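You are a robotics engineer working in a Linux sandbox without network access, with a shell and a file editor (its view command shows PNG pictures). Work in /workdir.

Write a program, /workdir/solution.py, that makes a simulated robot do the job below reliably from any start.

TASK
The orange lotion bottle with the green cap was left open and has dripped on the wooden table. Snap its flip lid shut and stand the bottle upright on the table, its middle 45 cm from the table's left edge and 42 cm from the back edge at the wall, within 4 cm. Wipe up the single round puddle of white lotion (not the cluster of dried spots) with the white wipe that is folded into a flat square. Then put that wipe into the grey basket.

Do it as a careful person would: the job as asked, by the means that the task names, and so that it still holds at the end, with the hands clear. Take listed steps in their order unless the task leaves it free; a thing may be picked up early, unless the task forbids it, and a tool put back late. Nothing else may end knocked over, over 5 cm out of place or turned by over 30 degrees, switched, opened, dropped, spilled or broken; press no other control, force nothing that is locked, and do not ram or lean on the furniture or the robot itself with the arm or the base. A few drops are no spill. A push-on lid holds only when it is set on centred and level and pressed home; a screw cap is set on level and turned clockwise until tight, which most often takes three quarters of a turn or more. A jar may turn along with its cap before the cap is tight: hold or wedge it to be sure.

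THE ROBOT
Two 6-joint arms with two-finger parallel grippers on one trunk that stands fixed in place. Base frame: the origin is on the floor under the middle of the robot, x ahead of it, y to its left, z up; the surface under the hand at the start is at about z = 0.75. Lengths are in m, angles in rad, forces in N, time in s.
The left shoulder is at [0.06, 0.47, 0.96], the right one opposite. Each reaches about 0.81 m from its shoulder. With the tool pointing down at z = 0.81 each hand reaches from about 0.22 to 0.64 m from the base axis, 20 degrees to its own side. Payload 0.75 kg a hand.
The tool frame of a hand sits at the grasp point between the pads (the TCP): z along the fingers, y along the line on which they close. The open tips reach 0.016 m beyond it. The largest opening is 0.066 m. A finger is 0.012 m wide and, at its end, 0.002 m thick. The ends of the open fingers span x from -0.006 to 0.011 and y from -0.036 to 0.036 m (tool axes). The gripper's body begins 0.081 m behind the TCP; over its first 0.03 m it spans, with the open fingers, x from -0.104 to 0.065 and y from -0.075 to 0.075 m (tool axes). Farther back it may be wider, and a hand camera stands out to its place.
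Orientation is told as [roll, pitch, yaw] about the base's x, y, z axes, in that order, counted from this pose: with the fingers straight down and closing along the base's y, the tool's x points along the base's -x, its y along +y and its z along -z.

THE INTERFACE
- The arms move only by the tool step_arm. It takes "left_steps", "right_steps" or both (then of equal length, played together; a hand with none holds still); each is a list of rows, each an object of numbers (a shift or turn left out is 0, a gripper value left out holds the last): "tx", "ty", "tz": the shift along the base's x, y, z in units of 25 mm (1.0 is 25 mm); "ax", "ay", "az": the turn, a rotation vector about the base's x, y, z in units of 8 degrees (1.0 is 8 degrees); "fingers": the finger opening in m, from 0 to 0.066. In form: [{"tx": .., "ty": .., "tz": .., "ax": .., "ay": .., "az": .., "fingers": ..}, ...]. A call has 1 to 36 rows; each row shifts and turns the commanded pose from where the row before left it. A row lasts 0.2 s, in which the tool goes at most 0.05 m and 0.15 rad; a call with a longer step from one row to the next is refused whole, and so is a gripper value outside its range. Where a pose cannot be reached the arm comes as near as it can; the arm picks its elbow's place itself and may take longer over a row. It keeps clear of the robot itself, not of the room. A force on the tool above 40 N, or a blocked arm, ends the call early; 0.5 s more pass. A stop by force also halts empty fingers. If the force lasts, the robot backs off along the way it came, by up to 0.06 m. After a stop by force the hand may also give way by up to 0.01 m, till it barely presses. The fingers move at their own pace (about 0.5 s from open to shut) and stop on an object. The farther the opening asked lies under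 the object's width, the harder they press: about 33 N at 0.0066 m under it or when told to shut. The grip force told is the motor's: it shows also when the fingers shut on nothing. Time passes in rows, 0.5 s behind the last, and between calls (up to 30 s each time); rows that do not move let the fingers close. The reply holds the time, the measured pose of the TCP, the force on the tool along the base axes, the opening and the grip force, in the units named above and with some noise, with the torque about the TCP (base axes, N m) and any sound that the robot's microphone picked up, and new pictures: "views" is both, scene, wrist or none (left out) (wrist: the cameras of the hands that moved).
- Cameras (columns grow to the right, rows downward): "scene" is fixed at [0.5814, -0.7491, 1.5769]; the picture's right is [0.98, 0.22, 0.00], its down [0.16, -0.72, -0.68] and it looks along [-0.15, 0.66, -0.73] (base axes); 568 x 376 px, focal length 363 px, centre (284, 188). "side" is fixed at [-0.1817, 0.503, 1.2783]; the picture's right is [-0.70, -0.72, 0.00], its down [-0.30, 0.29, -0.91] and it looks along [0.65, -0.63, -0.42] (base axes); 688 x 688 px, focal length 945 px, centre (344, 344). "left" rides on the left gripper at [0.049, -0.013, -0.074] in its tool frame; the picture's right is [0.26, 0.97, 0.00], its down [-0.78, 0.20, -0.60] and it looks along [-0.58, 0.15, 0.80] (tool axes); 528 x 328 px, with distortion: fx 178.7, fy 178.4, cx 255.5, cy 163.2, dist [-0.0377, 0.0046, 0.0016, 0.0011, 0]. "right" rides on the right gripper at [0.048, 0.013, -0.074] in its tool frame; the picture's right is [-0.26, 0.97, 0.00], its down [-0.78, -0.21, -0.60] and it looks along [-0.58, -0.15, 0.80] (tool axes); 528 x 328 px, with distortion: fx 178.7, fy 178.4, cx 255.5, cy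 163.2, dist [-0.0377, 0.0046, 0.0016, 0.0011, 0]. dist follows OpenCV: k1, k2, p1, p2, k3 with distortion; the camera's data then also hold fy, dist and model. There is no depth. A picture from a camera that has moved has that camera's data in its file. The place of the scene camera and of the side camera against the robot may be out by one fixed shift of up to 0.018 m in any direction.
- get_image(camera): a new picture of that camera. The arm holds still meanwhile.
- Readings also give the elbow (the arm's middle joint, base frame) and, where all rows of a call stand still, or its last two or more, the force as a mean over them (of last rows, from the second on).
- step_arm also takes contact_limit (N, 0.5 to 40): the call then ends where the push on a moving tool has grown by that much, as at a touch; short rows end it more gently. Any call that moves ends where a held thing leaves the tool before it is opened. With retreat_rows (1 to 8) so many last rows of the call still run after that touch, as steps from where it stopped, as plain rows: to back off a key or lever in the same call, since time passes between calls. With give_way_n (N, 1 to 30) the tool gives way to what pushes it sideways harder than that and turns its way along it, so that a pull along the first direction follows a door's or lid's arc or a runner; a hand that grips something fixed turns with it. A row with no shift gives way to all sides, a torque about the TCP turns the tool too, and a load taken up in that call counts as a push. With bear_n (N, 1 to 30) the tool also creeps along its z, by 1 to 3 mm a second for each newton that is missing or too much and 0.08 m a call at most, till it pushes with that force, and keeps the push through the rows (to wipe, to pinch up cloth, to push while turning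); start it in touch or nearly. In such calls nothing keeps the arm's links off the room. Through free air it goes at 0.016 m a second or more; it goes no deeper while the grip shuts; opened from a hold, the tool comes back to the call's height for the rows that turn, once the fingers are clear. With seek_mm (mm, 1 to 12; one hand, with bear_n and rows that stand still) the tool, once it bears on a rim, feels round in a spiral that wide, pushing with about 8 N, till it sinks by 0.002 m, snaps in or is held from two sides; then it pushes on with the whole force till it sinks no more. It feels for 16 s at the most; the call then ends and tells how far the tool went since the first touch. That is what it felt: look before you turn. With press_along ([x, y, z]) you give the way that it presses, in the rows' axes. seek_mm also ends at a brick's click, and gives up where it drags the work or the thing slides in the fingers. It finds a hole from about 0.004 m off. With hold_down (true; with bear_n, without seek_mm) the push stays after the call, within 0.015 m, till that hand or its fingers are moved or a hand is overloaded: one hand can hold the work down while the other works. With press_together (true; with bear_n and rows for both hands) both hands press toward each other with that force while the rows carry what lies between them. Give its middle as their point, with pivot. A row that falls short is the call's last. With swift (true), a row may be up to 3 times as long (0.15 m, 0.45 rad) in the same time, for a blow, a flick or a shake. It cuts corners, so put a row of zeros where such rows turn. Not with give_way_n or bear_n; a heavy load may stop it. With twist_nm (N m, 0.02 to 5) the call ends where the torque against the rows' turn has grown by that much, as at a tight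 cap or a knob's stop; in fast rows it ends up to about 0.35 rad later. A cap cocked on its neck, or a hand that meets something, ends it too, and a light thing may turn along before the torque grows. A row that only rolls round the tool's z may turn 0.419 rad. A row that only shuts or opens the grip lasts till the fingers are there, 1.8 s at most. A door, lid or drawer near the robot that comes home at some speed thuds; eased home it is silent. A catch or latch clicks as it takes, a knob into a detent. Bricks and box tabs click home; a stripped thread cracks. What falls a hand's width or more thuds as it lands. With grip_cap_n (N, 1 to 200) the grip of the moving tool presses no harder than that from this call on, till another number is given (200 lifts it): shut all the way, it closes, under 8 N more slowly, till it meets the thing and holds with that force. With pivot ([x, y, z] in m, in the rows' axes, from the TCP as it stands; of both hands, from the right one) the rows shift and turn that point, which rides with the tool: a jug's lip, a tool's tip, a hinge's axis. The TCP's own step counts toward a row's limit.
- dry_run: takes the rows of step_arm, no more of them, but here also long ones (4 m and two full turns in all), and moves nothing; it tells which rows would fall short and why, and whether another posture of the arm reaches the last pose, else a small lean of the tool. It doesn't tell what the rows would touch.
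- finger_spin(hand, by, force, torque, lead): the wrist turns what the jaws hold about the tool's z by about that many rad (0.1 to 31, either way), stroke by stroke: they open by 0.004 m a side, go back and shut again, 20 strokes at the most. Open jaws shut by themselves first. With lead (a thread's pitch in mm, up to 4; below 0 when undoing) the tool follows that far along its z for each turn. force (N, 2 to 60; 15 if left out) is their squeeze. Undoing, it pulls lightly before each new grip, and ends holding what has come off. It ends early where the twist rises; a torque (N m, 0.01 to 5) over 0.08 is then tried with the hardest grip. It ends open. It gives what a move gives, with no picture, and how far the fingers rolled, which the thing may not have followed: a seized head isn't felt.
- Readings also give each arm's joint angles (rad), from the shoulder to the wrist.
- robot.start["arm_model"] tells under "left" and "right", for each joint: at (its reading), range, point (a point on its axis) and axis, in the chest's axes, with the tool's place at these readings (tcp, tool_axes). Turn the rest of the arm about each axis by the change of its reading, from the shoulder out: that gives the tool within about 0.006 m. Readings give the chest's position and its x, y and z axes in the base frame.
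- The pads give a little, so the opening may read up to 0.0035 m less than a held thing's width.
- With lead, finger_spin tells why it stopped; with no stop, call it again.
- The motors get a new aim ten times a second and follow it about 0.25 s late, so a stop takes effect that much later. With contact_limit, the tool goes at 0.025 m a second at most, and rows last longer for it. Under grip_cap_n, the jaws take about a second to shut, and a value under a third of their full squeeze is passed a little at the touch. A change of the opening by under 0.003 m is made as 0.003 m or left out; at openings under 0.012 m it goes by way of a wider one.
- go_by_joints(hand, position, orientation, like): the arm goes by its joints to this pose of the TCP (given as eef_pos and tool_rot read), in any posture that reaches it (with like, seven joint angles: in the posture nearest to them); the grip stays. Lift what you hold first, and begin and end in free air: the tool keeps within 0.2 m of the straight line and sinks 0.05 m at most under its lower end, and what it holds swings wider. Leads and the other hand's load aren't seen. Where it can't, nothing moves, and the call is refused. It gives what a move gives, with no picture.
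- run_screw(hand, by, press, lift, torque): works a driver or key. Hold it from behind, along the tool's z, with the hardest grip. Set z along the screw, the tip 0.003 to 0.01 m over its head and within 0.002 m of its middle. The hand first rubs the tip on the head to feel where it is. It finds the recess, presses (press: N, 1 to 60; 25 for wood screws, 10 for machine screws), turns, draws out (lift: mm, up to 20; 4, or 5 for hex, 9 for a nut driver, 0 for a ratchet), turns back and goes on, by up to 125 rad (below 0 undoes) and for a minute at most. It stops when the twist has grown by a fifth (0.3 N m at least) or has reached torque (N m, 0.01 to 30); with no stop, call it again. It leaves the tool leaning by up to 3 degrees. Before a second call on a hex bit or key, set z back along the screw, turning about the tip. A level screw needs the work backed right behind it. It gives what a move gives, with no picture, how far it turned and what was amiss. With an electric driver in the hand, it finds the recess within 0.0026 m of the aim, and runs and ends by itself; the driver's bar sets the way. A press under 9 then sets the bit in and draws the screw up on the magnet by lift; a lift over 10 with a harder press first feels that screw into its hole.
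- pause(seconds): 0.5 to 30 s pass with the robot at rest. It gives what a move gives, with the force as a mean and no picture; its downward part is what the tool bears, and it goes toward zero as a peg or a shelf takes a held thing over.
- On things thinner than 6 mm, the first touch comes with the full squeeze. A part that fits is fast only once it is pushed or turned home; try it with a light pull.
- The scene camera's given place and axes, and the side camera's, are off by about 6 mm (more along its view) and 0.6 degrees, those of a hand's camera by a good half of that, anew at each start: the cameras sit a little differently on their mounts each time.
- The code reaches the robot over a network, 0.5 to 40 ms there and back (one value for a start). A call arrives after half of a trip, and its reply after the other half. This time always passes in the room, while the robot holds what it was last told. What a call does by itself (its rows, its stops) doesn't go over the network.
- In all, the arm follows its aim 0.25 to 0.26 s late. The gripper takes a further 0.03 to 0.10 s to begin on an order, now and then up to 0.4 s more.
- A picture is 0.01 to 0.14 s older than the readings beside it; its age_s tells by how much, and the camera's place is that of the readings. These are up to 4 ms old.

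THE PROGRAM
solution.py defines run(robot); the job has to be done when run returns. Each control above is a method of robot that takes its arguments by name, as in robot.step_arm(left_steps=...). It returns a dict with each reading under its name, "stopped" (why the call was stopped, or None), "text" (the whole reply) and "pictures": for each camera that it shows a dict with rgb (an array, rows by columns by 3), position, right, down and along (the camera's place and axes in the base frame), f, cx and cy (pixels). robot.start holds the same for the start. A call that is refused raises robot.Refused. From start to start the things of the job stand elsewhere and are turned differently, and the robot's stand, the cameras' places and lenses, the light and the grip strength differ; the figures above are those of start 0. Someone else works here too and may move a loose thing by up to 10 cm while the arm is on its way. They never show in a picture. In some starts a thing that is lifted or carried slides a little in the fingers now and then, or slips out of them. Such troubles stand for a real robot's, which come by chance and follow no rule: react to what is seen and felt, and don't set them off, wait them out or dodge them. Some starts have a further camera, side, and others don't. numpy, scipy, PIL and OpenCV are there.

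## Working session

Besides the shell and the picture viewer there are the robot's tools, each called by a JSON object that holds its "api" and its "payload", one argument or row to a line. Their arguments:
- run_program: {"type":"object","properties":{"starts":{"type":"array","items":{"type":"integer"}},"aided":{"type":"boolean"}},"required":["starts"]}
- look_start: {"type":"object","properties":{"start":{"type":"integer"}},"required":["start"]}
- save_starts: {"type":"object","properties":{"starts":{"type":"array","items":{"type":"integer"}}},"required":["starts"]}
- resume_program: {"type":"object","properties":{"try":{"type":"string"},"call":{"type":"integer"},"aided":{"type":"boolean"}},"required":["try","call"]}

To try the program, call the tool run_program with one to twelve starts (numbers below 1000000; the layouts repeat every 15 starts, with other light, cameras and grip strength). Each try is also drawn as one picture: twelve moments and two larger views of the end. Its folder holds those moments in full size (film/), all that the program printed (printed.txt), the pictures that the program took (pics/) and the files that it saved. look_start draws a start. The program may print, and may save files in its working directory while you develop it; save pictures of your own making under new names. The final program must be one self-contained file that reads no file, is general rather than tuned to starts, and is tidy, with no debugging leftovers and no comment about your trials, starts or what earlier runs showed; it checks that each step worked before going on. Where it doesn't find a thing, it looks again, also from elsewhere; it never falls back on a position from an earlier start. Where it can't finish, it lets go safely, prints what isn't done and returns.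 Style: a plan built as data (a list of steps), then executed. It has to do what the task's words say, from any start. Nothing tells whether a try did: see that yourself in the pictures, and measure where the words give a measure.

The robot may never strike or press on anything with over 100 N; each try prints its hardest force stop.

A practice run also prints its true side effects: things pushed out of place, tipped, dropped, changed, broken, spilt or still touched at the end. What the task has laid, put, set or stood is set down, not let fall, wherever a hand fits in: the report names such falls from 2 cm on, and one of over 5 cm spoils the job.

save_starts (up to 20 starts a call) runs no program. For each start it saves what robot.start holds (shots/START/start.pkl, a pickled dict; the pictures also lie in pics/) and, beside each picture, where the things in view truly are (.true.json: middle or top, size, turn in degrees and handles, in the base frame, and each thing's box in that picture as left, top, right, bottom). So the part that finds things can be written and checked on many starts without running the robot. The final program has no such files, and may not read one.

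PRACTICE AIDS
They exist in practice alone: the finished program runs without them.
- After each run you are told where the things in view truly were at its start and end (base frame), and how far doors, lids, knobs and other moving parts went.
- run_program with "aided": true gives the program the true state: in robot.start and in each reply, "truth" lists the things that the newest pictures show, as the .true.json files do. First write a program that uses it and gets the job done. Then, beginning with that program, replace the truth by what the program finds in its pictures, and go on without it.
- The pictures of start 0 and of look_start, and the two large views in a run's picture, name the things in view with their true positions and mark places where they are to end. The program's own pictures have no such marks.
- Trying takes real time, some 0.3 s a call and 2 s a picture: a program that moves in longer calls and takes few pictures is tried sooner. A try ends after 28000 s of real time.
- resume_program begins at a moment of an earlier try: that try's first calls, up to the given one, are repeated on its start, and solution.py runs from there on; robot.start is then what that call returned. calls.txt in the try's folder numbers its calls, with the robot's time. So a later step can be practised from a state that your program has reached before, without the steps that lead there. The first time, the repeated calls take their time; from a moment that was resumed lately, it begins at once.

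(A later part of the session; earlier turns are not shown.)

View /workdir/view/a.png

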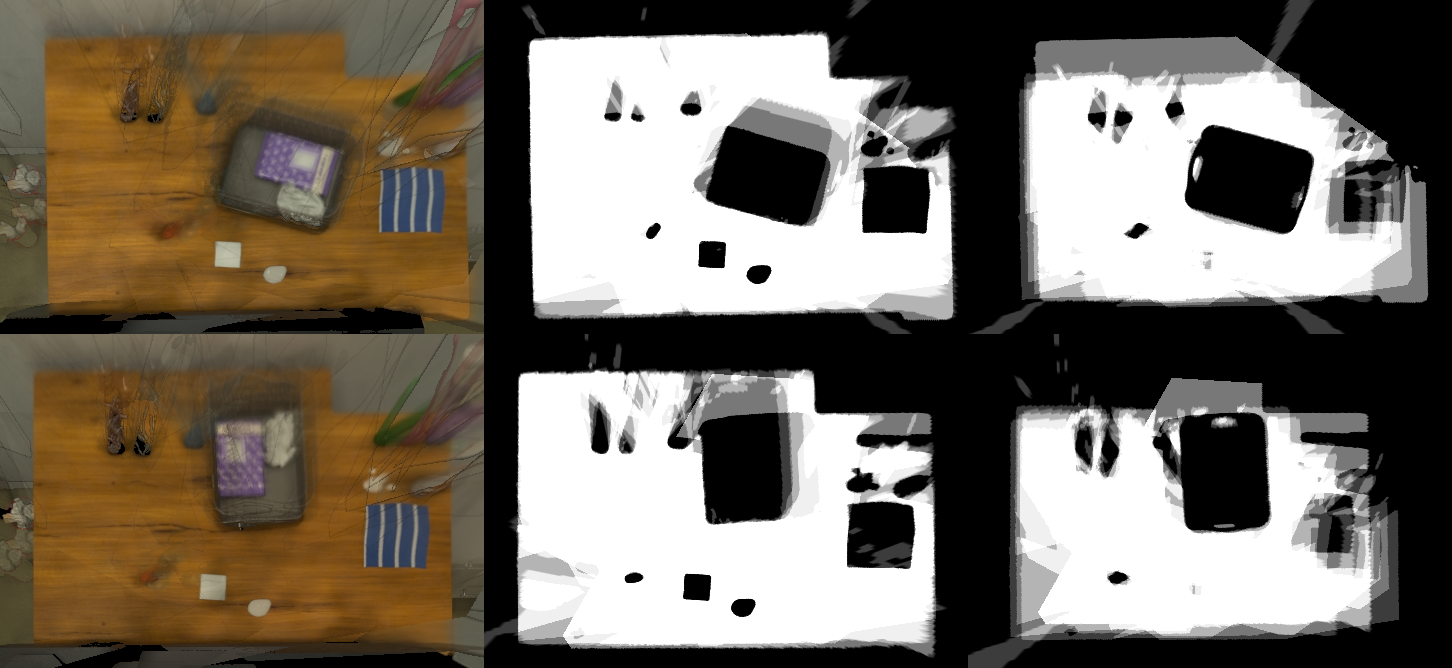

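```bash
cd /workdir/dev; ls -la; cat mk.sh; cat p1_core.py
```

```text
total 308612
drwxr-xr-x 2 agent agent     4096 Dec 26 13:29 .
drwxr-xr-x 9 agent agent     4096 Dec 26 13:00 ..
-rw-r--r-- 1 agent agent      585 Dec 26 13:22 b1.py
-rw-r--r-- 1 agent agent     1073 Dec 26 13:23 b2.py
-rw-r--r-- 1 agent agent      316 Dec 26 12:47 c1.py
-rw-r--r-- 1 agent agent      653 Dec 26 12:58 c10.py
-rw-r--r-- 1 agent agent     1508 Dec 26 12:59 c11.py
-rw-r--r-- 1 agent agent      556 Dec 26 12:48 c2.py
-rw-r--r-- 1 agent agent     1031 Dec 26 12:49 c3.py
-rw-r--r-- 1 agent agent      952 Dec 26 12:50 c4.py
-rw-r--r-- 1 agent agent      910 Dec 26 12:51 c5.py
-rw-r--r-- 1 agent agent     1431 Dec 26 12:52 c6.py
-rw-r--r-- 1 agent agent     1079 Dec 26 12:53 c7.py
-rw-r--r-- 1 agent agent     2311 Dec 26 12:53 c8.py
-rw-r--r-- 1 agent agent     1533 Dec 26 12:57 c9.py
-rw-r--r-- 1 agent agent 78934672 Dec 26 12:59 cal13.pkl
-rw-r--r-- 1 agent agent 78935521 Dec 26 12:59 cal16.pkl
-rw-r--r-- 1 agent agent 78933828 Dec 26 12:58 cal8.pkl
-rw-r--r-- 1 agent agent 78936367 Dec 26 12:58 cal9.pkl
-rw-r--r-- 1 agent agent     1389 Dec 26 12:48 cam.py
-rw-r--r-- 1 agent agent     1608 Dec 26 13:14 dbg.py
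-rw-r--r-- 1 agent agent     1090 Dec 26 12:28 e1.py
-rw-r--r-- 1 agent agent     1181 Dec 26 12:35 e2.py
-rw-r--r-- 1 agent agent     1230 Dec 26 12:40 e3.py
-rw-r--r-- 1 agent agent     1483 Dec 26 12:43 e4.py
-rw-r--r-- 1 agent agent      977 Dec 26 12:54 f1.py
-rw-r--r-- 1 agent agent      733 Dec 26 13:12 g1.py
-rw-r--r-- 1 agent agent     5985 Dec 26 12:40 head.py
-rw-r--r-- 1 agent agent     1291 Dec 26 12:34 kin.py
-rw-r--r-- 1 agent agent     1434 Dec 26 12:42 lib.py
-rw-r--r-- 1 agent agent     1377 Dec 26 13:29 m1.py
-rwxr-xr-x 1 agent agent      106 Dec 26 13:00 mk.sh
-rw-r--r-- 1 agent agent    20092 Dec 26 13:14 p1_core.py
-rw-r--r-- 1 agent agent     5107 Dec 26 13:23 p2_find.py
-rw-r--r-- 1 agent agent     6888 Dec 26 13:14 p3_rig.py
-rw-r--r-- 1 agent agent     4225 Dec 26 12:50 reg.py
-rw-r--r-- 1 agent agent    14065 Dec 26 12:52 reg13.pkl
-rw-r--r-- 1 agent agent    14065 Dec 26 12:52 reg16.pkl
-rw-r--r-- 1 agent agent    14065 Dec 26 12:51 reg8.pkl
-rw-r--r-- 1 agent agent    14065 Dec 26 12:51 reg9.pkl
-rw-r--r-- 1 agent agent     1346 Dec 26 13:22 rl.py
-rw-r--r-- 1 agent agent      622 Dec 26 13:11 sh.py
-rw-r--r-- 1 agent agent     1274 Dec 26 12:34 t1.py
-rw-r--r-- 1 agent agent     2066 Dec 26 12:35 t2.py
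-rw-r--r-- 1 agent agent      190 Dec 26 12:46 v1.py
-rw-r--r-- 1 agent agent     1690 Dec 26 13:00 x1.py
-rw-r--r-- 1 agent agent     2704 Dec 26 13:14 x2.py
-rw-r--r-- 1 agent agent     3041 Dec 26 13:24 x3.py
#!/bin/bash
cd /workdir/dev; cat "$@" > ../solution.py; python -m py_compile ../solution.py && echo built
"""Shut the lotion bottle, stand it at its place, wipe up the puddle and put the wipe away.

The job is the list PLAN at the end of this file. Lengths are in m, and all places are in the
base frame. The arms' readings are some degrees off, so the program first matches the wood grain
in the hand cameras against the scene camera, and learns from that where the hands truly are.
"""
from dataclasses import dataclass

import cv2
import numpy as np
from scipy import ndimage
from scipy.optimize import least_squares, minimize
from scipy.spatial.transform import Rotation

HANDS = ("left", "right")
TABLE = 0.75                    # height of the table top
UP = np.array([0.0, 0.0, 1.0])
DOWN = np.diag([-1.0, 1.0, -1.0])   # tool axes with the fingers straight down
OPEN = 0.066                    # widest opening of the fingers
TIP = 0.016                     # the finger ends reach this far beyond the TCP
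TIP_CORNERS = np.array([[0.0075, -0.0345, TIP], [0.0075, 0.0345, TIP]])  # open, camera side
JOINT_PLAY = np.radians([0.15, 0.85, 0.5, 0.05, 0.3, 0.1])  # lead that friction takes up


class Trouble(Exception):
    """A step did not work out."""


# ---------------------------------------------------------------- geometry

def turn(vector):
    """Rotation matrix of a rotation vector."""
    return cv2.Rodrigues(np.asarray(vector, float))[0]


def turn_between(start, end):
    """Rotation vector, in base axes, that takes one orientation to another."""
    return Rotation.from_matrix(end @ start.T).as_rotvec()


def heading(yaw):
    return np.array([np.cos(yaw), np.sin(yaw), 0.0])


def bearing(vector):
    return float(np.arctan2(vector[1], vector[0]))


def wrap(angle):
    return (angle + np.pi) % (2 * np.pi) - np.pi


def aim(yaw, tilt):
    """Tool axes for fingers that lean from straight down toward yaw and close level."""
    return turn(UP * yaw) @ turn([0.0, -tilt, 0.0]) @ DOWN


def at_height(point, z):
    return np.array([point[0], point[1], z])


def gap(a, b):
    """Distance between two places as seen from above."""
    return float(np.hypot(a[0] - b[0], a[1] - b[1]))


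def between(poses, stride, swing):
    """The poses along a chain of straight moves, at most a stride and a swing apart."""
    for (p0, r0), (p1, r1) in zip(poses, poses[1:]):
        spin = turn_between(r0, r1)
        count = int(np.ceil(max(np.linalg.norm(p1 - p0) / stride,
                                np.linalg.norm(spin) / swing, 1)))
        for part in np.arange(1, count + 1) / count:
            yield p0 + (p1 - p0) * part, turn(spin * part) @ r0


class Arm:
    """Kinematics of one arm, with what has been learned about its errors."""

    def __init__(self, start, hand):
        model = start["arm_model"][hand]
        chest, origin = np.array(start["chest axes"], float).T, start["chest position"]
        self.hand = hand
        self.used = [i for i, (low, high) in enumerate(model["range"]) if high > low]
        self.rest = np.array(model["at"])[self.used]
        self.limits = np.array(model["range"])[self.used].T
        self.points = np.array(model["point"])[self.used] @ chest.T + origin
        axes = np.array(model["axis"])[self.used] @ chest.T
        self.axes = axes / np.linalg.norm(axes, axis=1, keepdims=True)
        self.tcp = chest @ model["tcp"] + origin
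        self.tool = Rotation.from_matrix(chest @ np.array(model["tool_axes"]).T).as_matrix()
        self.shoulder = self.points[1]
        self.joints = self.read(start)
        self.offsets = np.zeros(6)  # true joint angles less their readings
        self.lead = np.zeros(6)     # how far the command runs ahead of the readings

    def read(self, reply):
        return np.array(reply[self.hand + "_joint angles"])[self.used]

    def chain(self, joints):
        """The TCP, the tool axes, and a point on and the way of each joint's axis."""
        rotation, shift, points, axes = np.eye(3), np.zeros(3), [], []
        for point, axis, angle in zip(self.points, self.axes, joints - self.rest):
            points.append(rotation @ point + shift)
            axes.append(rotation @ axis)
            step = turn(axis * angle)
            shift = shift + rotation @ (point - step @ point)
            rotation = rotation @ step
        return rotation @ self.tcp + shift, rotation @ self.tool, np.array(points), np.array(axes)

    def pose(self, joints=None):
        """True pose of the TCP at these readings (the present ones if left out)."""
        return self.chain((self.joints if joints is None else joints) + self.offsets)[:2]

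    def solve(self, place, axes, joints):
        """Readings near the given ones that bring the TCP truly to a pose, or None."""
        for _ in range(40):
            now, now_axes, points, ways = self.chain(joints + self.offsets)
            miss = np.r_[place - now, 0.2 * cv2.Rodrigues(axes @ now_axes.T)[0].ravel()]
            if np.linalg.norm(miss) < 1e-4:
                return joints
            slope = np.vstack([np.cross(ways, now - points).T, 0.2 * ways.T])
            step = slope.T @ np.linalg.solve(slope @ slope.T + 2e-5 * np.eye(6), miss)
            joints = np.clip(joints + step * min(1.0, 0.4 / np.abs(step).max()), *self.limits)
        return None

    def posture(self, place, axes, bend=1):
        """Readings for a pose with the wrist bent down (1) or up (-1), or None."""
        waist = wrap(bearing(place - self.shoulder) - bearing(self.tcp - self.shoulder))
        waist = self.rest[0] + waist * self.axes[0][2]
        for roll in (0.0, 1.3, -1.3):
            joints = self.solve(place, axes, np.array([waist, 0.2, 1.6, roll, bend, -roll]))
            if joints is not None and joints[4] * bend > 0:
                return joints
        return None

    def stretch(self, joints):
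        """Distance from the shoulder to the wrist."""
        return float(np.linalg.norm(self.chain(joints)[2][4] - self.shoulder))


# ---------------------------------------------------------------- pictures

class Picture:
    """A camera picture, the camera's pose, and colours freed of the camera's colour cast."""

    WOOD = 0.39     # redness, log(red / green), to which the wood is normalised

    def __init__(self, camera, data, joints=None):
        self.camera, self.joints, self.rgb = camera, joints, data["rgb"]
        self.told_place = np.array(data["position"], float)
        axes = np.array([data["right"], data["down"], data["along"]], float).T
        self.told_axes = Rotation.from_matrix(axes).as_matrix()
        self.place, self.axes = self.told_place, self.told_axes
        self.lens = np.array([[data["f"], 0, data["cx"]],
                              [0, data.get("fy", data["f"]), data["cy"]], [0, 0, 1.0]])
        self.warp = np.array(data.get("dist", np.zeros(5)), float)
        logs = np.log(cv2.GaussianBlur(self.rgb.astype(np.float32), (0, 0), 0.7) + 8)
        red, self.yellow = logs[..., 0] - logs[..., 1], logs[..., 1] - logs[..., 2]
        woody = (red > 0.2) & (red < 0.58) & (self.yellow > 0.6)
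        self.red = red + (self.WOOD - np.median(red[woody]) if woody.sum() > 300 else 0.0)
        self.light = np.exp(logs[..., 1]) - 8
        wood = ((np.abs(self.red - self.WOOD) < 0.09) & (self.yellow > 0.5)).astype(np.uint8)
        for operation in (cv2.MORPH_OPEN, cv2.MORPH_CLOSE):
            wood = cv2.morphologyEx(wood, operation, np.ones((3, 3)))
        self.wood = wood

    def pixels(self, points):
        """Columns and rows of points; far outside the picture for those behind the camera."""
        local = (np.asarray(points, float) - self.place) @ self.axes
        depth = np.maximum(local[..., 2], 1e-3)
        u, v = local[..., 0] / depth, local[..., 1] / depth
        square = np.minimum(u * u + v * v, 5.0)
        k1, k2, p1, p2, k3 = self.warp
        bend = 1 + square * (k1 + square * (k2 + square * k3))
        u, v = (u * bend + np.clip(2 * p1 * u * v + p2 * (square + 2 * u * u), -0.1, 0.1),
                v * bend + np.clip(p1 * (square + 2 * v * v) + 2 * p2 * u * v, -0.1, 0.1))
        return np.stack([u, v], -1) * np.diag(self.lens)[:2] + self.lens[:2, 2]

    def rays(self, pixels):
        """Lines of sight of pixels, in the camera's axes."""
        flat = cv2.undistortPointsIter(np.asarray(pixels, float).reshape(-1, 1, 2), self.lens,
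                                       self.warp, None, None, (3, 20, 1e-6)).reshape(-1, 2)
        return np.c_[flat, np.ones(len(flat))]

    def points(self, pixels, z=TABLE):
        """Where the lines of sight of pixels meet the level z."""
        return land(self.rays(pixels), self.place, self.axes, z)

    def sample(self, layer, points):
        """Values of a layer of this picture at points; 0 outside the picture."""
        return look_up(layer, self.pixels(points))


def land(rays, place, axes, z=TABLE):
    ways = rays @ axes.T
    return place + ways * ((z - place[2]) / np.minimum(ways[:, 2], -1e-3))[:, None]


def look_up(layer, pixels):
    return ndimage.map_coordinates(layer, [pixels[..., 1], pixels[..., 0]], np.float32, order=1)


class TopView:
    """A grid over the table as seen from above: x runs along the rows' index, y across."""

    def __init__(self, low, high, cell, z=TABLE):
        self.low, self.cell = np.array(low, float), cell
        x, y = np.meshgrid(*(np.arange(a, b, cell) for a, b in zip(low, high)), indexing="ij")
        self.points = np.stack([x, y, np.full_like(x, z)], -1)

    def pixels(self, points):
        return ((points[..., :2] - self.low) / self.cell)[..., ::-1]

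    def places(self, pixels):
        return np.asarray(pixels, float)[..., ::-1] * self.cell + self.low


# ---------------------------------------------------------------- calibration

GRAIN_VIEW = TopView((0.15, -0.8), (1.05, 0.65), 0.002)


def grain(picture):
    """The wood's grain as seen from above, and where the picture shows it."""
    pixels = picture.pixels(GRAIN_VIEW.points)
    inside = cv2.erode(picture.wood, np.ones((5, 5)), borderValue=0)
    reach = ((GRAIN_VIEW.points - picture.place) ** 2).sum(-1)
    sharp = reach < 0.009 * picture.lens[0, 0] * (picture.place[2] - TABLE)
    seen = ((look_up(inside, pixels) > 0.99) & sharp).astype(np.float32)
    shade = look_up(np.log(picture.rgb[..., :2].sum(-1) + 16.0), pixels) * seen
    fine, coarse = (cv2.GaussianBlur(shade, (0, 0), size)
                    / np.maximum(cv2.GaussianBlur(seen, (0, 0), size), 1e-3) for size in (0.8, 4))
    detail = (fine - coarse) * seen
    spread = 4.5 * np.median(np.abs(detail[seen > 0])) if seen.any() else 1.0
    return (3 * np.tanh(detail / spread)).astype(np.float32), seen


def nudge(picture, change):
    """The camera's pose after a turn (first three numbers) and a shift (last three)."""
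    return picture.place + change[3:], turn(change[:3]) @ picture.axes


def match_roughly(picture, reference, span, random):
    """Searches for the camera pose at which the picture's grain falls on the reference."""
    size, roam = 24, 40
    detail, seen = grain(picture)
    padded = np.pad(reference, roam)
    centres, fits = [], []
    for i in range(0, seen.shape[0] - size, size):
        for j in range(0, seen.shape[1] - size, size):
            if seen[i:i + size, j:j + size].mean() > 0.5:
                fit = cv2.matchTemplate(padded[i:i + size + 2 * roam, j:j + size + 2 * roam],
                                        detail[i:i + size, j:j + size], cv2.TM_CCORR)
                fits.append(np.pad(fit[1:-1, 1:-1], 1))
                centres.append(GRAIN_VIEW.points[i + size // 2, j + size // 2])
    if len(fits) < 8:
        return
    exact, centres = np.array(fits), np.array(centres)
    soft = ndimage.gaussian_filter(ndimage.maximum_filter(exact, (1, 3, 3)), (0, 0.8, 0.8))

    def score(changes, maps):
        ways = (centres - picture.place) @ Rotation.from_rotvec(changes[:, :3]).inv().as_matrix()
        places = (picture.place + changes[:, 3:])[:, None]
        reach = (TABLE - places[..., 2:]) / np.minimum(ways[..., 2:], -1e-3)
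        cells = (places + ways * reach - centres)[..., :2] / GRAIN_VIEW.cell
        cells = np.clip(np.rint(cells) + roam, 0, 2 * roam).astype(int)
        return maps[np.arange(len(centres)), cells[..., 0], cells[..., 1]].sum(1)

    changes = random.uniform(-1, 1, (20000, 6)) * span
    scores = score(changes, soft)
    stride = np.r_[np.radians([1, 1, 1]), 0.006, 0.008, 0.006]
    for keep, scale, maps in ((400, 1, soft), (200, 0.6, soft), (100, 0.4, soft),
                              (50, 0.25, exact), (20, 0.15, exact)):
        steps = random.normal(size=(keep, 40, 6)) * stride * scale
        steps[:, 0] = 0
        steps[..., 3:5] += steps[..., 1::-1] * [0.9, -0.9] * (picture.place[2] - TABLE)
        changes = changes[np.argsort(-scores)[:keep], None] + steps
        scores = score(changes.reshape(-1, 6), maps).reshape(keep, -1)
        changes, scores = changes[np.arange(keep), scores.argmax(1)], scores.max(1)
    picture.place, picture.axes = nudge(picture, changes[scores.argmax()])


def match_finely(picture, reference, covered):
    """Refines the camera's pose on the grain. Gives the correlation and the matched points."""
    slopes = np.gradient(reference)[::-1]
    for _ in range(2):
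        detail, seen = grain(picture)
        both = (seen * covered)[::2, ::2] > 0
        if both.sum() < 1500:
            return 0.0, None
        rays = (GRAIN_VIEW.points[::2, ::2][both] - picture.place) @ picture.axes
        own = detail[::2, ::2][both]
        for _ in range(10):
            cells = GRAIN_VIEW.pixels(land(rays, picture.place, picture.axes))
            other = look_up(reference, cells)
            slope = np.stack([look_up(layer, cells) for layer in slopes], -1)
            moved = [GRAIN_VIEW.pixels(land(rays, *nudge(picture, 1e-4 * way)))
                     for way in np.eye(6)]
            effect = (1e4 * (np.array(moved) - cells) * slope).sum(-1).T
            miss = own * (own @ other) / (own @ own) - other
            change = np.linalg.lstsq(effect, miss, rcond=None)[0]
            picture.place, picture.axes = nudge(picture, 1.6 * change)
    agreement = own @ other / max(np.linalg.norm(own) * np.linalg.norm(other), 1e-6)
    return float(agreement), land(rays, picture.place, picture.axes)


def find_finger_corners(pictures):
    """Pixels of the open fingers' end corners: they stay dark in all of a hand's pictures."""
    bright = np.max([cv2.GaussianBlur(p.rgb.max(-1).astype(np.float32), (0, 0), 0.6)
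                     for p in pictures], 0)
    dark = cv2.resize(bright, None, fx=4, fy=4) < 0.55 * np.median(bright[:100])
    labels = ndimage.label(dark)[0]
    corners, width = [], dark.shape[1]
    for side, strip in ((1, labels[400:, width // 4:width // 3]),
                        (-1, labels[400:, -width // 3:-width // 4])):
        if not strip.any():
            return None
        rows, columns = np.nonzero(labels == np.bincount(strip[strip > 0]).argmax())
        near = (side == 1) == (pictures[0].camera == "left")
        reach = side * columns * (1.0 if near else 0.25) - rows
        reach[side * (columns - width / 2) > 0] = -np.inf
        end = reach > reach.max() - 1
        corners.append((np.array([columns[end].mean(), rows[end].mean()]) + 0.5) / 4 - 0.5)
    return np.array(corners)


class Calibration:
    """The errors of the scene camera, of the joint readings and of the hand cameras' mounts."""

    HAND_SPREAD = [0.02] * 3 + [0.06] * 3 + [0.006] * 3 + [0.007] * 3
    SPREAD = np.array([0.008] * 3 + [0.013] * 3 + HAND_SPREAD * 2)

    def __init__(self, arms, start):
        self.arms, self.errors = arms, np.zeros(30)
        self.random = np.random.default_rng(0)
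        self.mounts, self.corners, self.ties, self.pictures = {}, {}, {}, []
        self.scene = Picture("scene", start["pictures"]["scene"])
        for hand, arm in arms.items():
            picture, (place, axes) = Picture(hand, start["pictures"][hand]), arm.pose()
            self.mounts[hand] = (picture.place - place) @ axes, axes.T @ picture.axes

    def part(self, errors, hand):
        return errors[6:18] if hand == "left" else errors[18:]

    def mount(self, errors, hand):
        own, (place, axes) = self.part(errors, hand), self.mounts[hand]
        return place + own[9:], turn(own[6:9]) @ axes

    def camera_pose(self, errors, picture):
        if picture.camera == "scene":
            return picture.told_place + errors[3:6], turn(errors[:3]) @ picture.told_axes
        joints = picture.joints + self.part(errors, picture.camera)[:6]
        place, axes = self.arms[picture.camera].chain(joints)[:2]
        mount_place, mount_axes = self.mount(errors, picture.camera)
        return place + axes @ mount_place, axes @ mount_axes

    def correct(self, picture):
        picture.place, picture.axes = self.camera_pose(self.errors, picture)
        return picture

    def tie_misses(self, errors, picture):
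        own_rays, scene_rays = self.ties[picture]
        own = land(own_rays, *self.camera_pose(errors, picture))
        return (own - land(scene_rays, *self.camera_pose(errors, self.scene)))[:, :2]

    def fit(self):
        def misses(errors):
            parts = [errors / self.SPREAD]
            parts += [self.tie_misses(errors, picture) / 0.002 for picture in self.ties]
            for hand, rays in self.corners.items():
                place, axes = self.mount(errors, hand)
                local = (TIP_CORNERS - place) @ axes
                parts.append((local / local[:, 2:] - rays)[:, :2] / 0.002)
            return np.concatenate([part.ravel() for part in parts])

        self.errors = least_squares(misses, self.errors, loss="soft_l1", x_scale=0.01,
                                    max_nfev=15).x
        for hand, arm in self.arms.items():
            arm.offsets = self.part(self.errors, hand)[:6]
        for picture in self.pictures:
            self.correct(picture)

    def tie(self, picture, reference, covered, spans):
        """Ties a hand's picture to the scene camera, searching ever wider till it matches."""
        best = 0.0
        self.ties.pop(picture, None)
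        for span in spans:
            self.correct(picture)
            for share in (1.0, 0.3) if span else ():
                match_roughly(picture, reference, span * share * np.repeat([0.12, 0.035], 3),
                              self.random)
            agreement, points = match_finely(picture, reference, covered)
            if agreement > max(best, 0.55):
                best, points = agreement, self.random.choice(points, 16)
                self.ties[picture] = [(points - p.place) @ p.axes for p in (picture, self.scene)]
            if best > 0.7:
                break
        self.correct(picture)

    def learn(self, pictures):
        """Takes in pictures of the scene camera and of open, empty hands."""
        self.pictures += [self.correct(picture) for picture in pictures]
        wrist = [picture for picture in self.pictures if picture.camera in HANDS]
        for hand in {picture.camera for picture in wrist}:
            own = [picture for picture in wrist if picture.camera == hand]
            corners = find_finger_corners(own)
            if corners is not None:
                self.corners[hand] = own[0].rays(corners)
        for spans in ((1, 1, 1), (0, 0.3)):
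            self.correct(self.scene)
            layers = [grain(picture) for picture in self.pictures if picture.camera == "scene"]
            count = sum(seen for _, seen in layers)
            reference = sum(detail for detail, _ in layers) / np.maximum(count, 1)
            for picture in wrist:
                self.tie(picture, reference, count > 0, spans)
            self.fit()
        for picture in list(self.ties):
            if np.abs(self.tie_misses(self.errors, picture)).mean() > 0.003:
                del self.ties[picture]
        self.fit()

    def matched(self, hand):
        """How many of a hand's pictures agree with what has been learned."""
        return sum(picture.camera == hand for picture in self.ties)
```

```bash
cd /workdir/dev; cat p2_find.py; cat p3_rig.py; cat dbg.py
```

```text
# ---------------------------------------------------------------- finding the bottle

def oval(z, long, short):
    angles = np.linspace(0, 2 * np.pi, 20, endpoint=False)
    return np.c_[long * np.cos(angles), short * np.sin(angles), np.full(20, z)]


# The bottle's own axes: x along its broad side, y toward the hinge, z up from its foot.
BODY = np.vstack([oval(0.0, 0.025, 0.013), oval(0.006, 0.0275, 0.0155),
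                  oval(0.110, 0.027, 0.0145)])
CAP = np.vstack([oval(0.110, 0.027, 0.014), oval(0.127, 0.023, 0.0135)])
LID = np.vstack([oval(0.127, 0.022, 0.014), oval(0.133, 0.021, 0.013)])
HINGE = np.array([0.0, 0.014, 0.127])
LID_OPEN = np.radians(100)


@dataclass
class Bottle:
    foot: np.ndarray
    yaw: float
    lid: float          # how far the lid stands open
    match: float = 0.0  # share of the outline seen in the right colours, less that in wrong ones

    def point(self, along, behind, up):
        return self.foot + turn(UP * self.yaw) @ [along, behind, up]

    def parts(self):
        lid = (LID - HINGE) @ turn([-self.lid, 0, 0]).T + HINGE
        return [part @ turn(UP * self.yaw).T + self.foot for part in (BODY, CAP, lid)]


def bottle_colours(picture):
    """How much each pixel speaks for (1) or against (-1) the orange body and the green cap."""
    orange = np.clip((picture.red - 0.53) / 0.08, -1, 1)
    green = np.clip((0.01 - picture.red) / 0.08, -1, 1)
    dull = np.clip((95 - picture.rgb.max(-1).astype(np.float32)) / 25, 0, 1)
    dull *= np.clip((0.6 - picture.yellow) / 0.15, 0, 1)
    pale = np.clip((picture.light - 90) / 30, 0, 1) * np.clip((picture.red + 0.12) / 0.06, 0, 1)
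    return (np.maximum(orange, dull - 1).astype(np.float32),
            np.maximum(np.minimum(green, 1 - 1.7 * pale), 1.1 * dull - 1).astype(np.float32))


class BottleView:
    """The part of a picture round the bottle, resampled for drawing outlines into it."""

    SIZE, SPAN = 160, 0.22

    def __init__(self, picture, colours, centre):
        self.place, way = picture.place, centre - picture.place
        self.axes = Rotation.align_vectors([way], [UP])[0].as_matrix()
        self.zoom = self.SIZE / self.SPAN * np.linalg.norm(way)
        rows, columns = (np.mgrid[:self.SIZE, :self.SIZE] - self.SIZE / 2) / self.zoom
        points = self.place + np.stack([columns, rows, np.ones_like(rows)], -1) @ self.axes.T
        self.orange, self.green = (picture.sample(layer, points) for layer in colours)

    def cover(self, points):
        local = (points - self.place) @ self.axes
        pixels = local[:, :2] / np.maximum(local[:, 2:], 0.01) * self.zoom + self.SIZE / 2
        mask = np.zeros((self.SIZE, self.SIZE), np.uint8)
        cv2.fillConvexPoly(mask, cv2.convexHull((16 * pixels).astype(np.int32)), 1, shift=4)
        return mask > 0

    def weigh(self, parts):
        """The evidence under the outline, and how much there is to see of it."""
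        body, top = self.cover(parts[0]), self.cover(parts[1]) | self.cover(parts[2])
        values = np.r_[self.orange[body & ~top], self.green[top]]
        return values.sum(), np.abs(values).sum()


def fit_bottle(pictures, guess, any_yaw=False, free_lid=False):
    """The standing bottle near a guess whose outline fits the pictures best."""
    views = [BottleView(p, bottle_colours(p), guess.point(0, 0, 0.075)) for p in pictures]
    views = [view for view in views if (view.orange > 0.5).sum() + (view.green > 0.5).sum() > 50]

    def bottle(v):
        return Bottle(guess.foot + 0.005 * np.r_[v[:2], 0], wrap(guess.yaw + 0.2 * v[2]),
                      np.clip(guess.lid + 0.2 * v[3], 0, 2.6) if free_lid else guess.lid)

    def weigh(v):
        parts = bottle(v).parts()
        return np.sum([view.weigh(parts) for view in views] or [(0, 0)], 0)

    def improve(v, calls):
        simplex = np.vstack([v, v + np.eye(len(v))])
        return minimize(lambda v: -weigh(v)[0], v, method="Nelder-Mead", options={
            "initial_simplex": simplex, "maxfev": calls, "xatol": 0.04, "fatol": 5})

    turns = np.arange(6) * np.pi / 3 / 0.2 if any_yaw else [0.0]
    tries = [improve(np.r_[0, 0, t, [0] * free_lid].astype(float), 50) for t in turns]
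    best = improve(min(tries, key=lambda result: result.fun).x, 120).x
    found, (score, seen) = bottle(best), weigh(best)
    found.match = score / max(seen, 1500)
    return found


def find_bottle(pictures, lid):
    """The standing bottle anywhere on the table, or None."""
    grid = TopView((0.2, -0.4), (0.85, 0.55), 0.006).points
    score = 0
    for picture in pictures:
        orange, green = bottle_colours(picture)
        body = np.mean([picture.sample(orange, grid + z * UP)
                        for z in (0.01, 0.03, 0.05, 0.07, 0.09)], 0)
        score += np.maximum(body, -0.3) + 0.5 * np.maximum(
            picture.sample(green, grid + 0.12 * UP), -0.3) * (body > -0.5)
    score = cv2.GaussianBlur(score, (0, 0), 1)
    guess = Bottle(grid[np.unravel_index(score.argmax(), score.shape)], 0.0, lid)
    found = fit_bottle(pictures, guess, any_yaw=True)
    return found if found.match > 0.5 else None


# ---------------------------------------------------------------- moving

ROW_KEYS = ("tx", "ty", "tz", "ax", "ay", "az")
ROW_UNITS = np.array([0.025] * 3 + [np.radians(8)] * 3)
CLEAR = 0.98    # a TCP at this height is above all that stands on the table


def rows_for(shift, spin=(0, 0, 0), count=1):
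    """At least count equal rows that add up to a shift and a turn."""
    count = int(np.ceil(max(np.linalg.norm(shift) / 0.048, np.linalg.norm(spin) / 0.145, count)))
    return [dict(zip(ROW_KEYS, (np.r_[shift, spin] / ROW_UNITS / count).tolist()))
            for _ in range(count)]


class Rig:
    """The robot, moved by true poses and with the joints' friction allowed for."""

    def __init__(self, robot):
        self.robot, self.reply = robot, robot.start
        self.arms = {hand: Arm(robot.start, hand) for hand in HANDS}
        self.calibration = Calibration(self.arms, robot.start)
        self.heard = ""

    def place(self, hand):
        return self.arms[hand].pose()[0]

    def axes(self, hand):
        return self.arms[hand].pose()[1]

    def opening(self, hand):
        return self.reply[hand + "_gripper_width"]

    def pictures(self, reply):
        return [self.calibration.correct(
                    Picture(name, data, self.arms[name].read(reply) if name in HANDS else None))
                for name, data in reply["pictures"].items() if name in HANDS + ("scene",)]

    def take_in(self, hand, reply):
        """Notes the readings of a reply. Gives whether the call ran to its end."""
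        self.reply = reply
        for arm in self.arms.values():
            arm.joints = arm.read(reply)
        self.heard += "".join(line for line in reply["text"].splitlines() if "heard" in line)
        if reply["stopped"] or "out of reach" in reply["text"]:
            self.arms[hand].lead = np.zeros(6)
            return False
        return True

    def play(self, hand, rows, **options):
        """Plays rows of any number. Gives whether all of them ran."""
        calls = (self.robot.step_arm(**{hand + "_steps": rows[first:first + 36]}, **options)
                 for first in range(0, len(rows), 36))
        return all(self.take_in(hand, reply) for reply in calls)

    def swing(self, hand, joints):
        """Goes by the joints to a posture, in free air."""
        arm = self.arms[hand]
        place, axes = arm.chain(joints)[:2]
        like = np.array(self.reply[hand + "_joint angles"], float)
        like[arm.used] = joints
        orientation = Rotation.from_matrix(axes @ DOWN).as_euler("xyz")
        self.take_in(hand, self.robot.go_by_joints(
            hand=hand, position=place.tolist(), orientation=orientation.tolist(),
            like=like.tolist()))
        arm.lead = np.clip(joints - arm.joints, -JOINT_PLAY, JOINT_PLAY)

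    def look(self, hand, scene=False):
        """A picture of a hand's camera, and one of the scene camera if asked for."""
        self.play(hand, [{"tx": 0.0}], views="both" if scene else "wrist")
        found = {picture.camera: picture for picture in self.pictures(self.reply)}
        return [found[hand], found["scene"]] if scene else [found[hand]]

    def look_scene(self):
        return self.pictures(self.robot.get_image(camera="scene"))

    def grip(self, hand, opening, **options):
        self.play(hand, [{"fingers": float(opening)}], **options)
        return self.opening(hand)

    def track(self, hand, poses, stride=0.035, swing=0.12, joints=None):
        """The readings along straight moves through poses, or None where there is no way."""
        arm, track = self.arms[hand], []
        joints = arm.joints if joints is None else joints
        for pose in between([arm.pose(joints)] + list(poses), stride, swing):
            joints = arm.solve(*pose, joints)
            if joints is None:
                return None
            track.append(joints)
        return track

    def move(self, hand, poses, stride=0.035, **options):
        """Goes through poses. Each joint is led by its play, so that friction leaves no lag."""
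        arm, track = self.arms[hand], self.track(hand, poses, stride)
        if track is None:
            raise Trouble(f"the {hand} hand cannot reach {np.round(poses[-1][0], 2)}")
        joints, lead, rows = arm.joints, arm.lead, []
        before = arm.chain(joints + lead)
        for goal in track:
            lead = np.clip(lead + 8 * (goal - joints), -JOINT_PLAY, JOINT_PLAY)
            joints, after = goal, arm.chain(goal + lead)
            rows += rows_for(after[0] - before[0], turn_between(before[1], after[1]))
            before = after
        if not self.play(hand, rows, **options):
            return False
        arm.lead = np.clip(joints + lead - arm.joints, -JOINT_PLAY, JOINT_PLAY)
        return True

    def go(self, hand, place, axes=None, via=(), stride=0.035, within=0.003, tries=4):
        """Goes to a pose in free air, and corrects till the TCP is within that distance."""
        axes = self.axes(hand) if axes is None else axes
        poses = list(via) + [(place, axes)]
        for _ in range(tries):
            if not self.move(hand, poses, stride):
                raise Trouble(f"the {hand} hand was stopped on its way")
            slant = np.linalg.norm(turn_between(self.axes(hand), axes))
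            if np.linalg.norm(self.place(hand) - place) < within and slant < 6 * within:
                break
            poses, stride = poses[-1:], min(stride, 0.01)

    def travel(self, hand, place, axes, within=0.01):
        """Goes to a pose by way of the clear height."""
        here, here_axes = self.arms[hand].pose()
        via = [(at_height(point, CLEAR), turned) for point, turned
               in ((here, here_axes), (place, axes)) if point[2] < CLEAR - 0.01]
        self.go(hand, place, axes, via, within=within)


# ---------------------------------------------------------------- the job's steps

# (x, y, z) of the TCP, and yaw and tilt of the fingers in degrees
PARKED = {"left": ((0.30, 0.42, 1.03), -10, 0), "right": ((0.28, -0.36, 1.03), 25, 0)}
LOOKOUTS = {
    "right": [((0.30, -0.10, 1.00), 45, 0), ((0.33, -0.15, 0.99), 80, 45),
              ((0.44, -0.22, 1.05), 0, 0), ((0.30, -0.22, 0.98), 10, 15), PARKED["right"]],
    "left": [((0.34, 0.26, 1.00), -45, 25), ((0.40, 0.27, 0.99), -80, 50),
             ((0.42, 0.20, 1.03), -80, 0), ((0.54, 0.36, 1.04), 0, 10),
             ((0.38, 0.32, 1.05), 0, 0), PARKED["left"]],
}


def pose_of(entry):
    place, yaw, tilt = entry
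    return np.array(place), aim(np.radians(yaw), np.radians(tilt))


def survey(rig):
    pictures = rig.pictures(rig.robot.start)
    for hand, lookouts in LOOKOUTS.items():
        for lookout in lookouts:
            rig.move(hand, [pose_of(lookout)])
            pictures += rig.look(hand)
    pictures += rig.look_scene()
    rig.calibration.learn(pictures)
    return pictures


# ---- development only
import pickle, time as _time
np.set_printoptions(precision=4,suppress=True,linewidth=200)
class Tap:
    def __init__(s,robot):
        s.r=robot; s.start=robot.start; s.Refused=robot.Refused; s.log=[dict(robot.start)]; s.truth={}; s.f=open('dbg.txt','w'); s.rig=None; s.upd(robot.start)
    def upd(s,rep):
        for t in (rep.get('truth') or []): s.truth[t['name']]=t
    def note(s,*a):
        print(*a,file=s.f); s.f.flush()
    def __getattr__(s,name):
        def call(**kw):
            rep=getattr(s.r,name)(**kw); s.upd(rep); d=dict(rep); d['kw']=kw; s.log.append(d)
            h='left' if 'left_steps' in kw else 'right' if 'right_steps' in kw else kw.get('hand')
            if h and s.rig:
                a=s.rig.arms[h]; p,R=a.pose(a.read(rep)); d['errors']=s.rig.calibration.errors.copy()
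                extra=[t for t in rep['text'].split('\n') if not t.startswith(('left_','right_','chest','time','stops so','left joints','right joints'))]
                s.note(len(s.log)-1,h[0],f"t={rep['time_s']:.0f} n={len(kw.get(h+'_steps',[]))}",(p*1000).round(1),'tilt %.1f yaw %.1f roll %.1f'%(np.degrees(np.arccos(-R[2,2])),np.degrees(bearing(R[:,1]))-90,np.degrees(np.arcsin(R[2,1]))),'q',np.degrees(a.read(rep)[3:]).round(0),'F',rep[h+'_ft_force'],'w',rep[h+'_gripper_width'],rep[h+'_grip_force'],{k:v for k,v in kw.items() if 'steps' not in k and k not in('like','position','orientation','hand')} or '',extra or '')
            else: s.note(len(s.log)-1,name,kw)
            return rep
        return call
    def save(s): pickle.dump(s.log,open('log.pkl','wb'))
```

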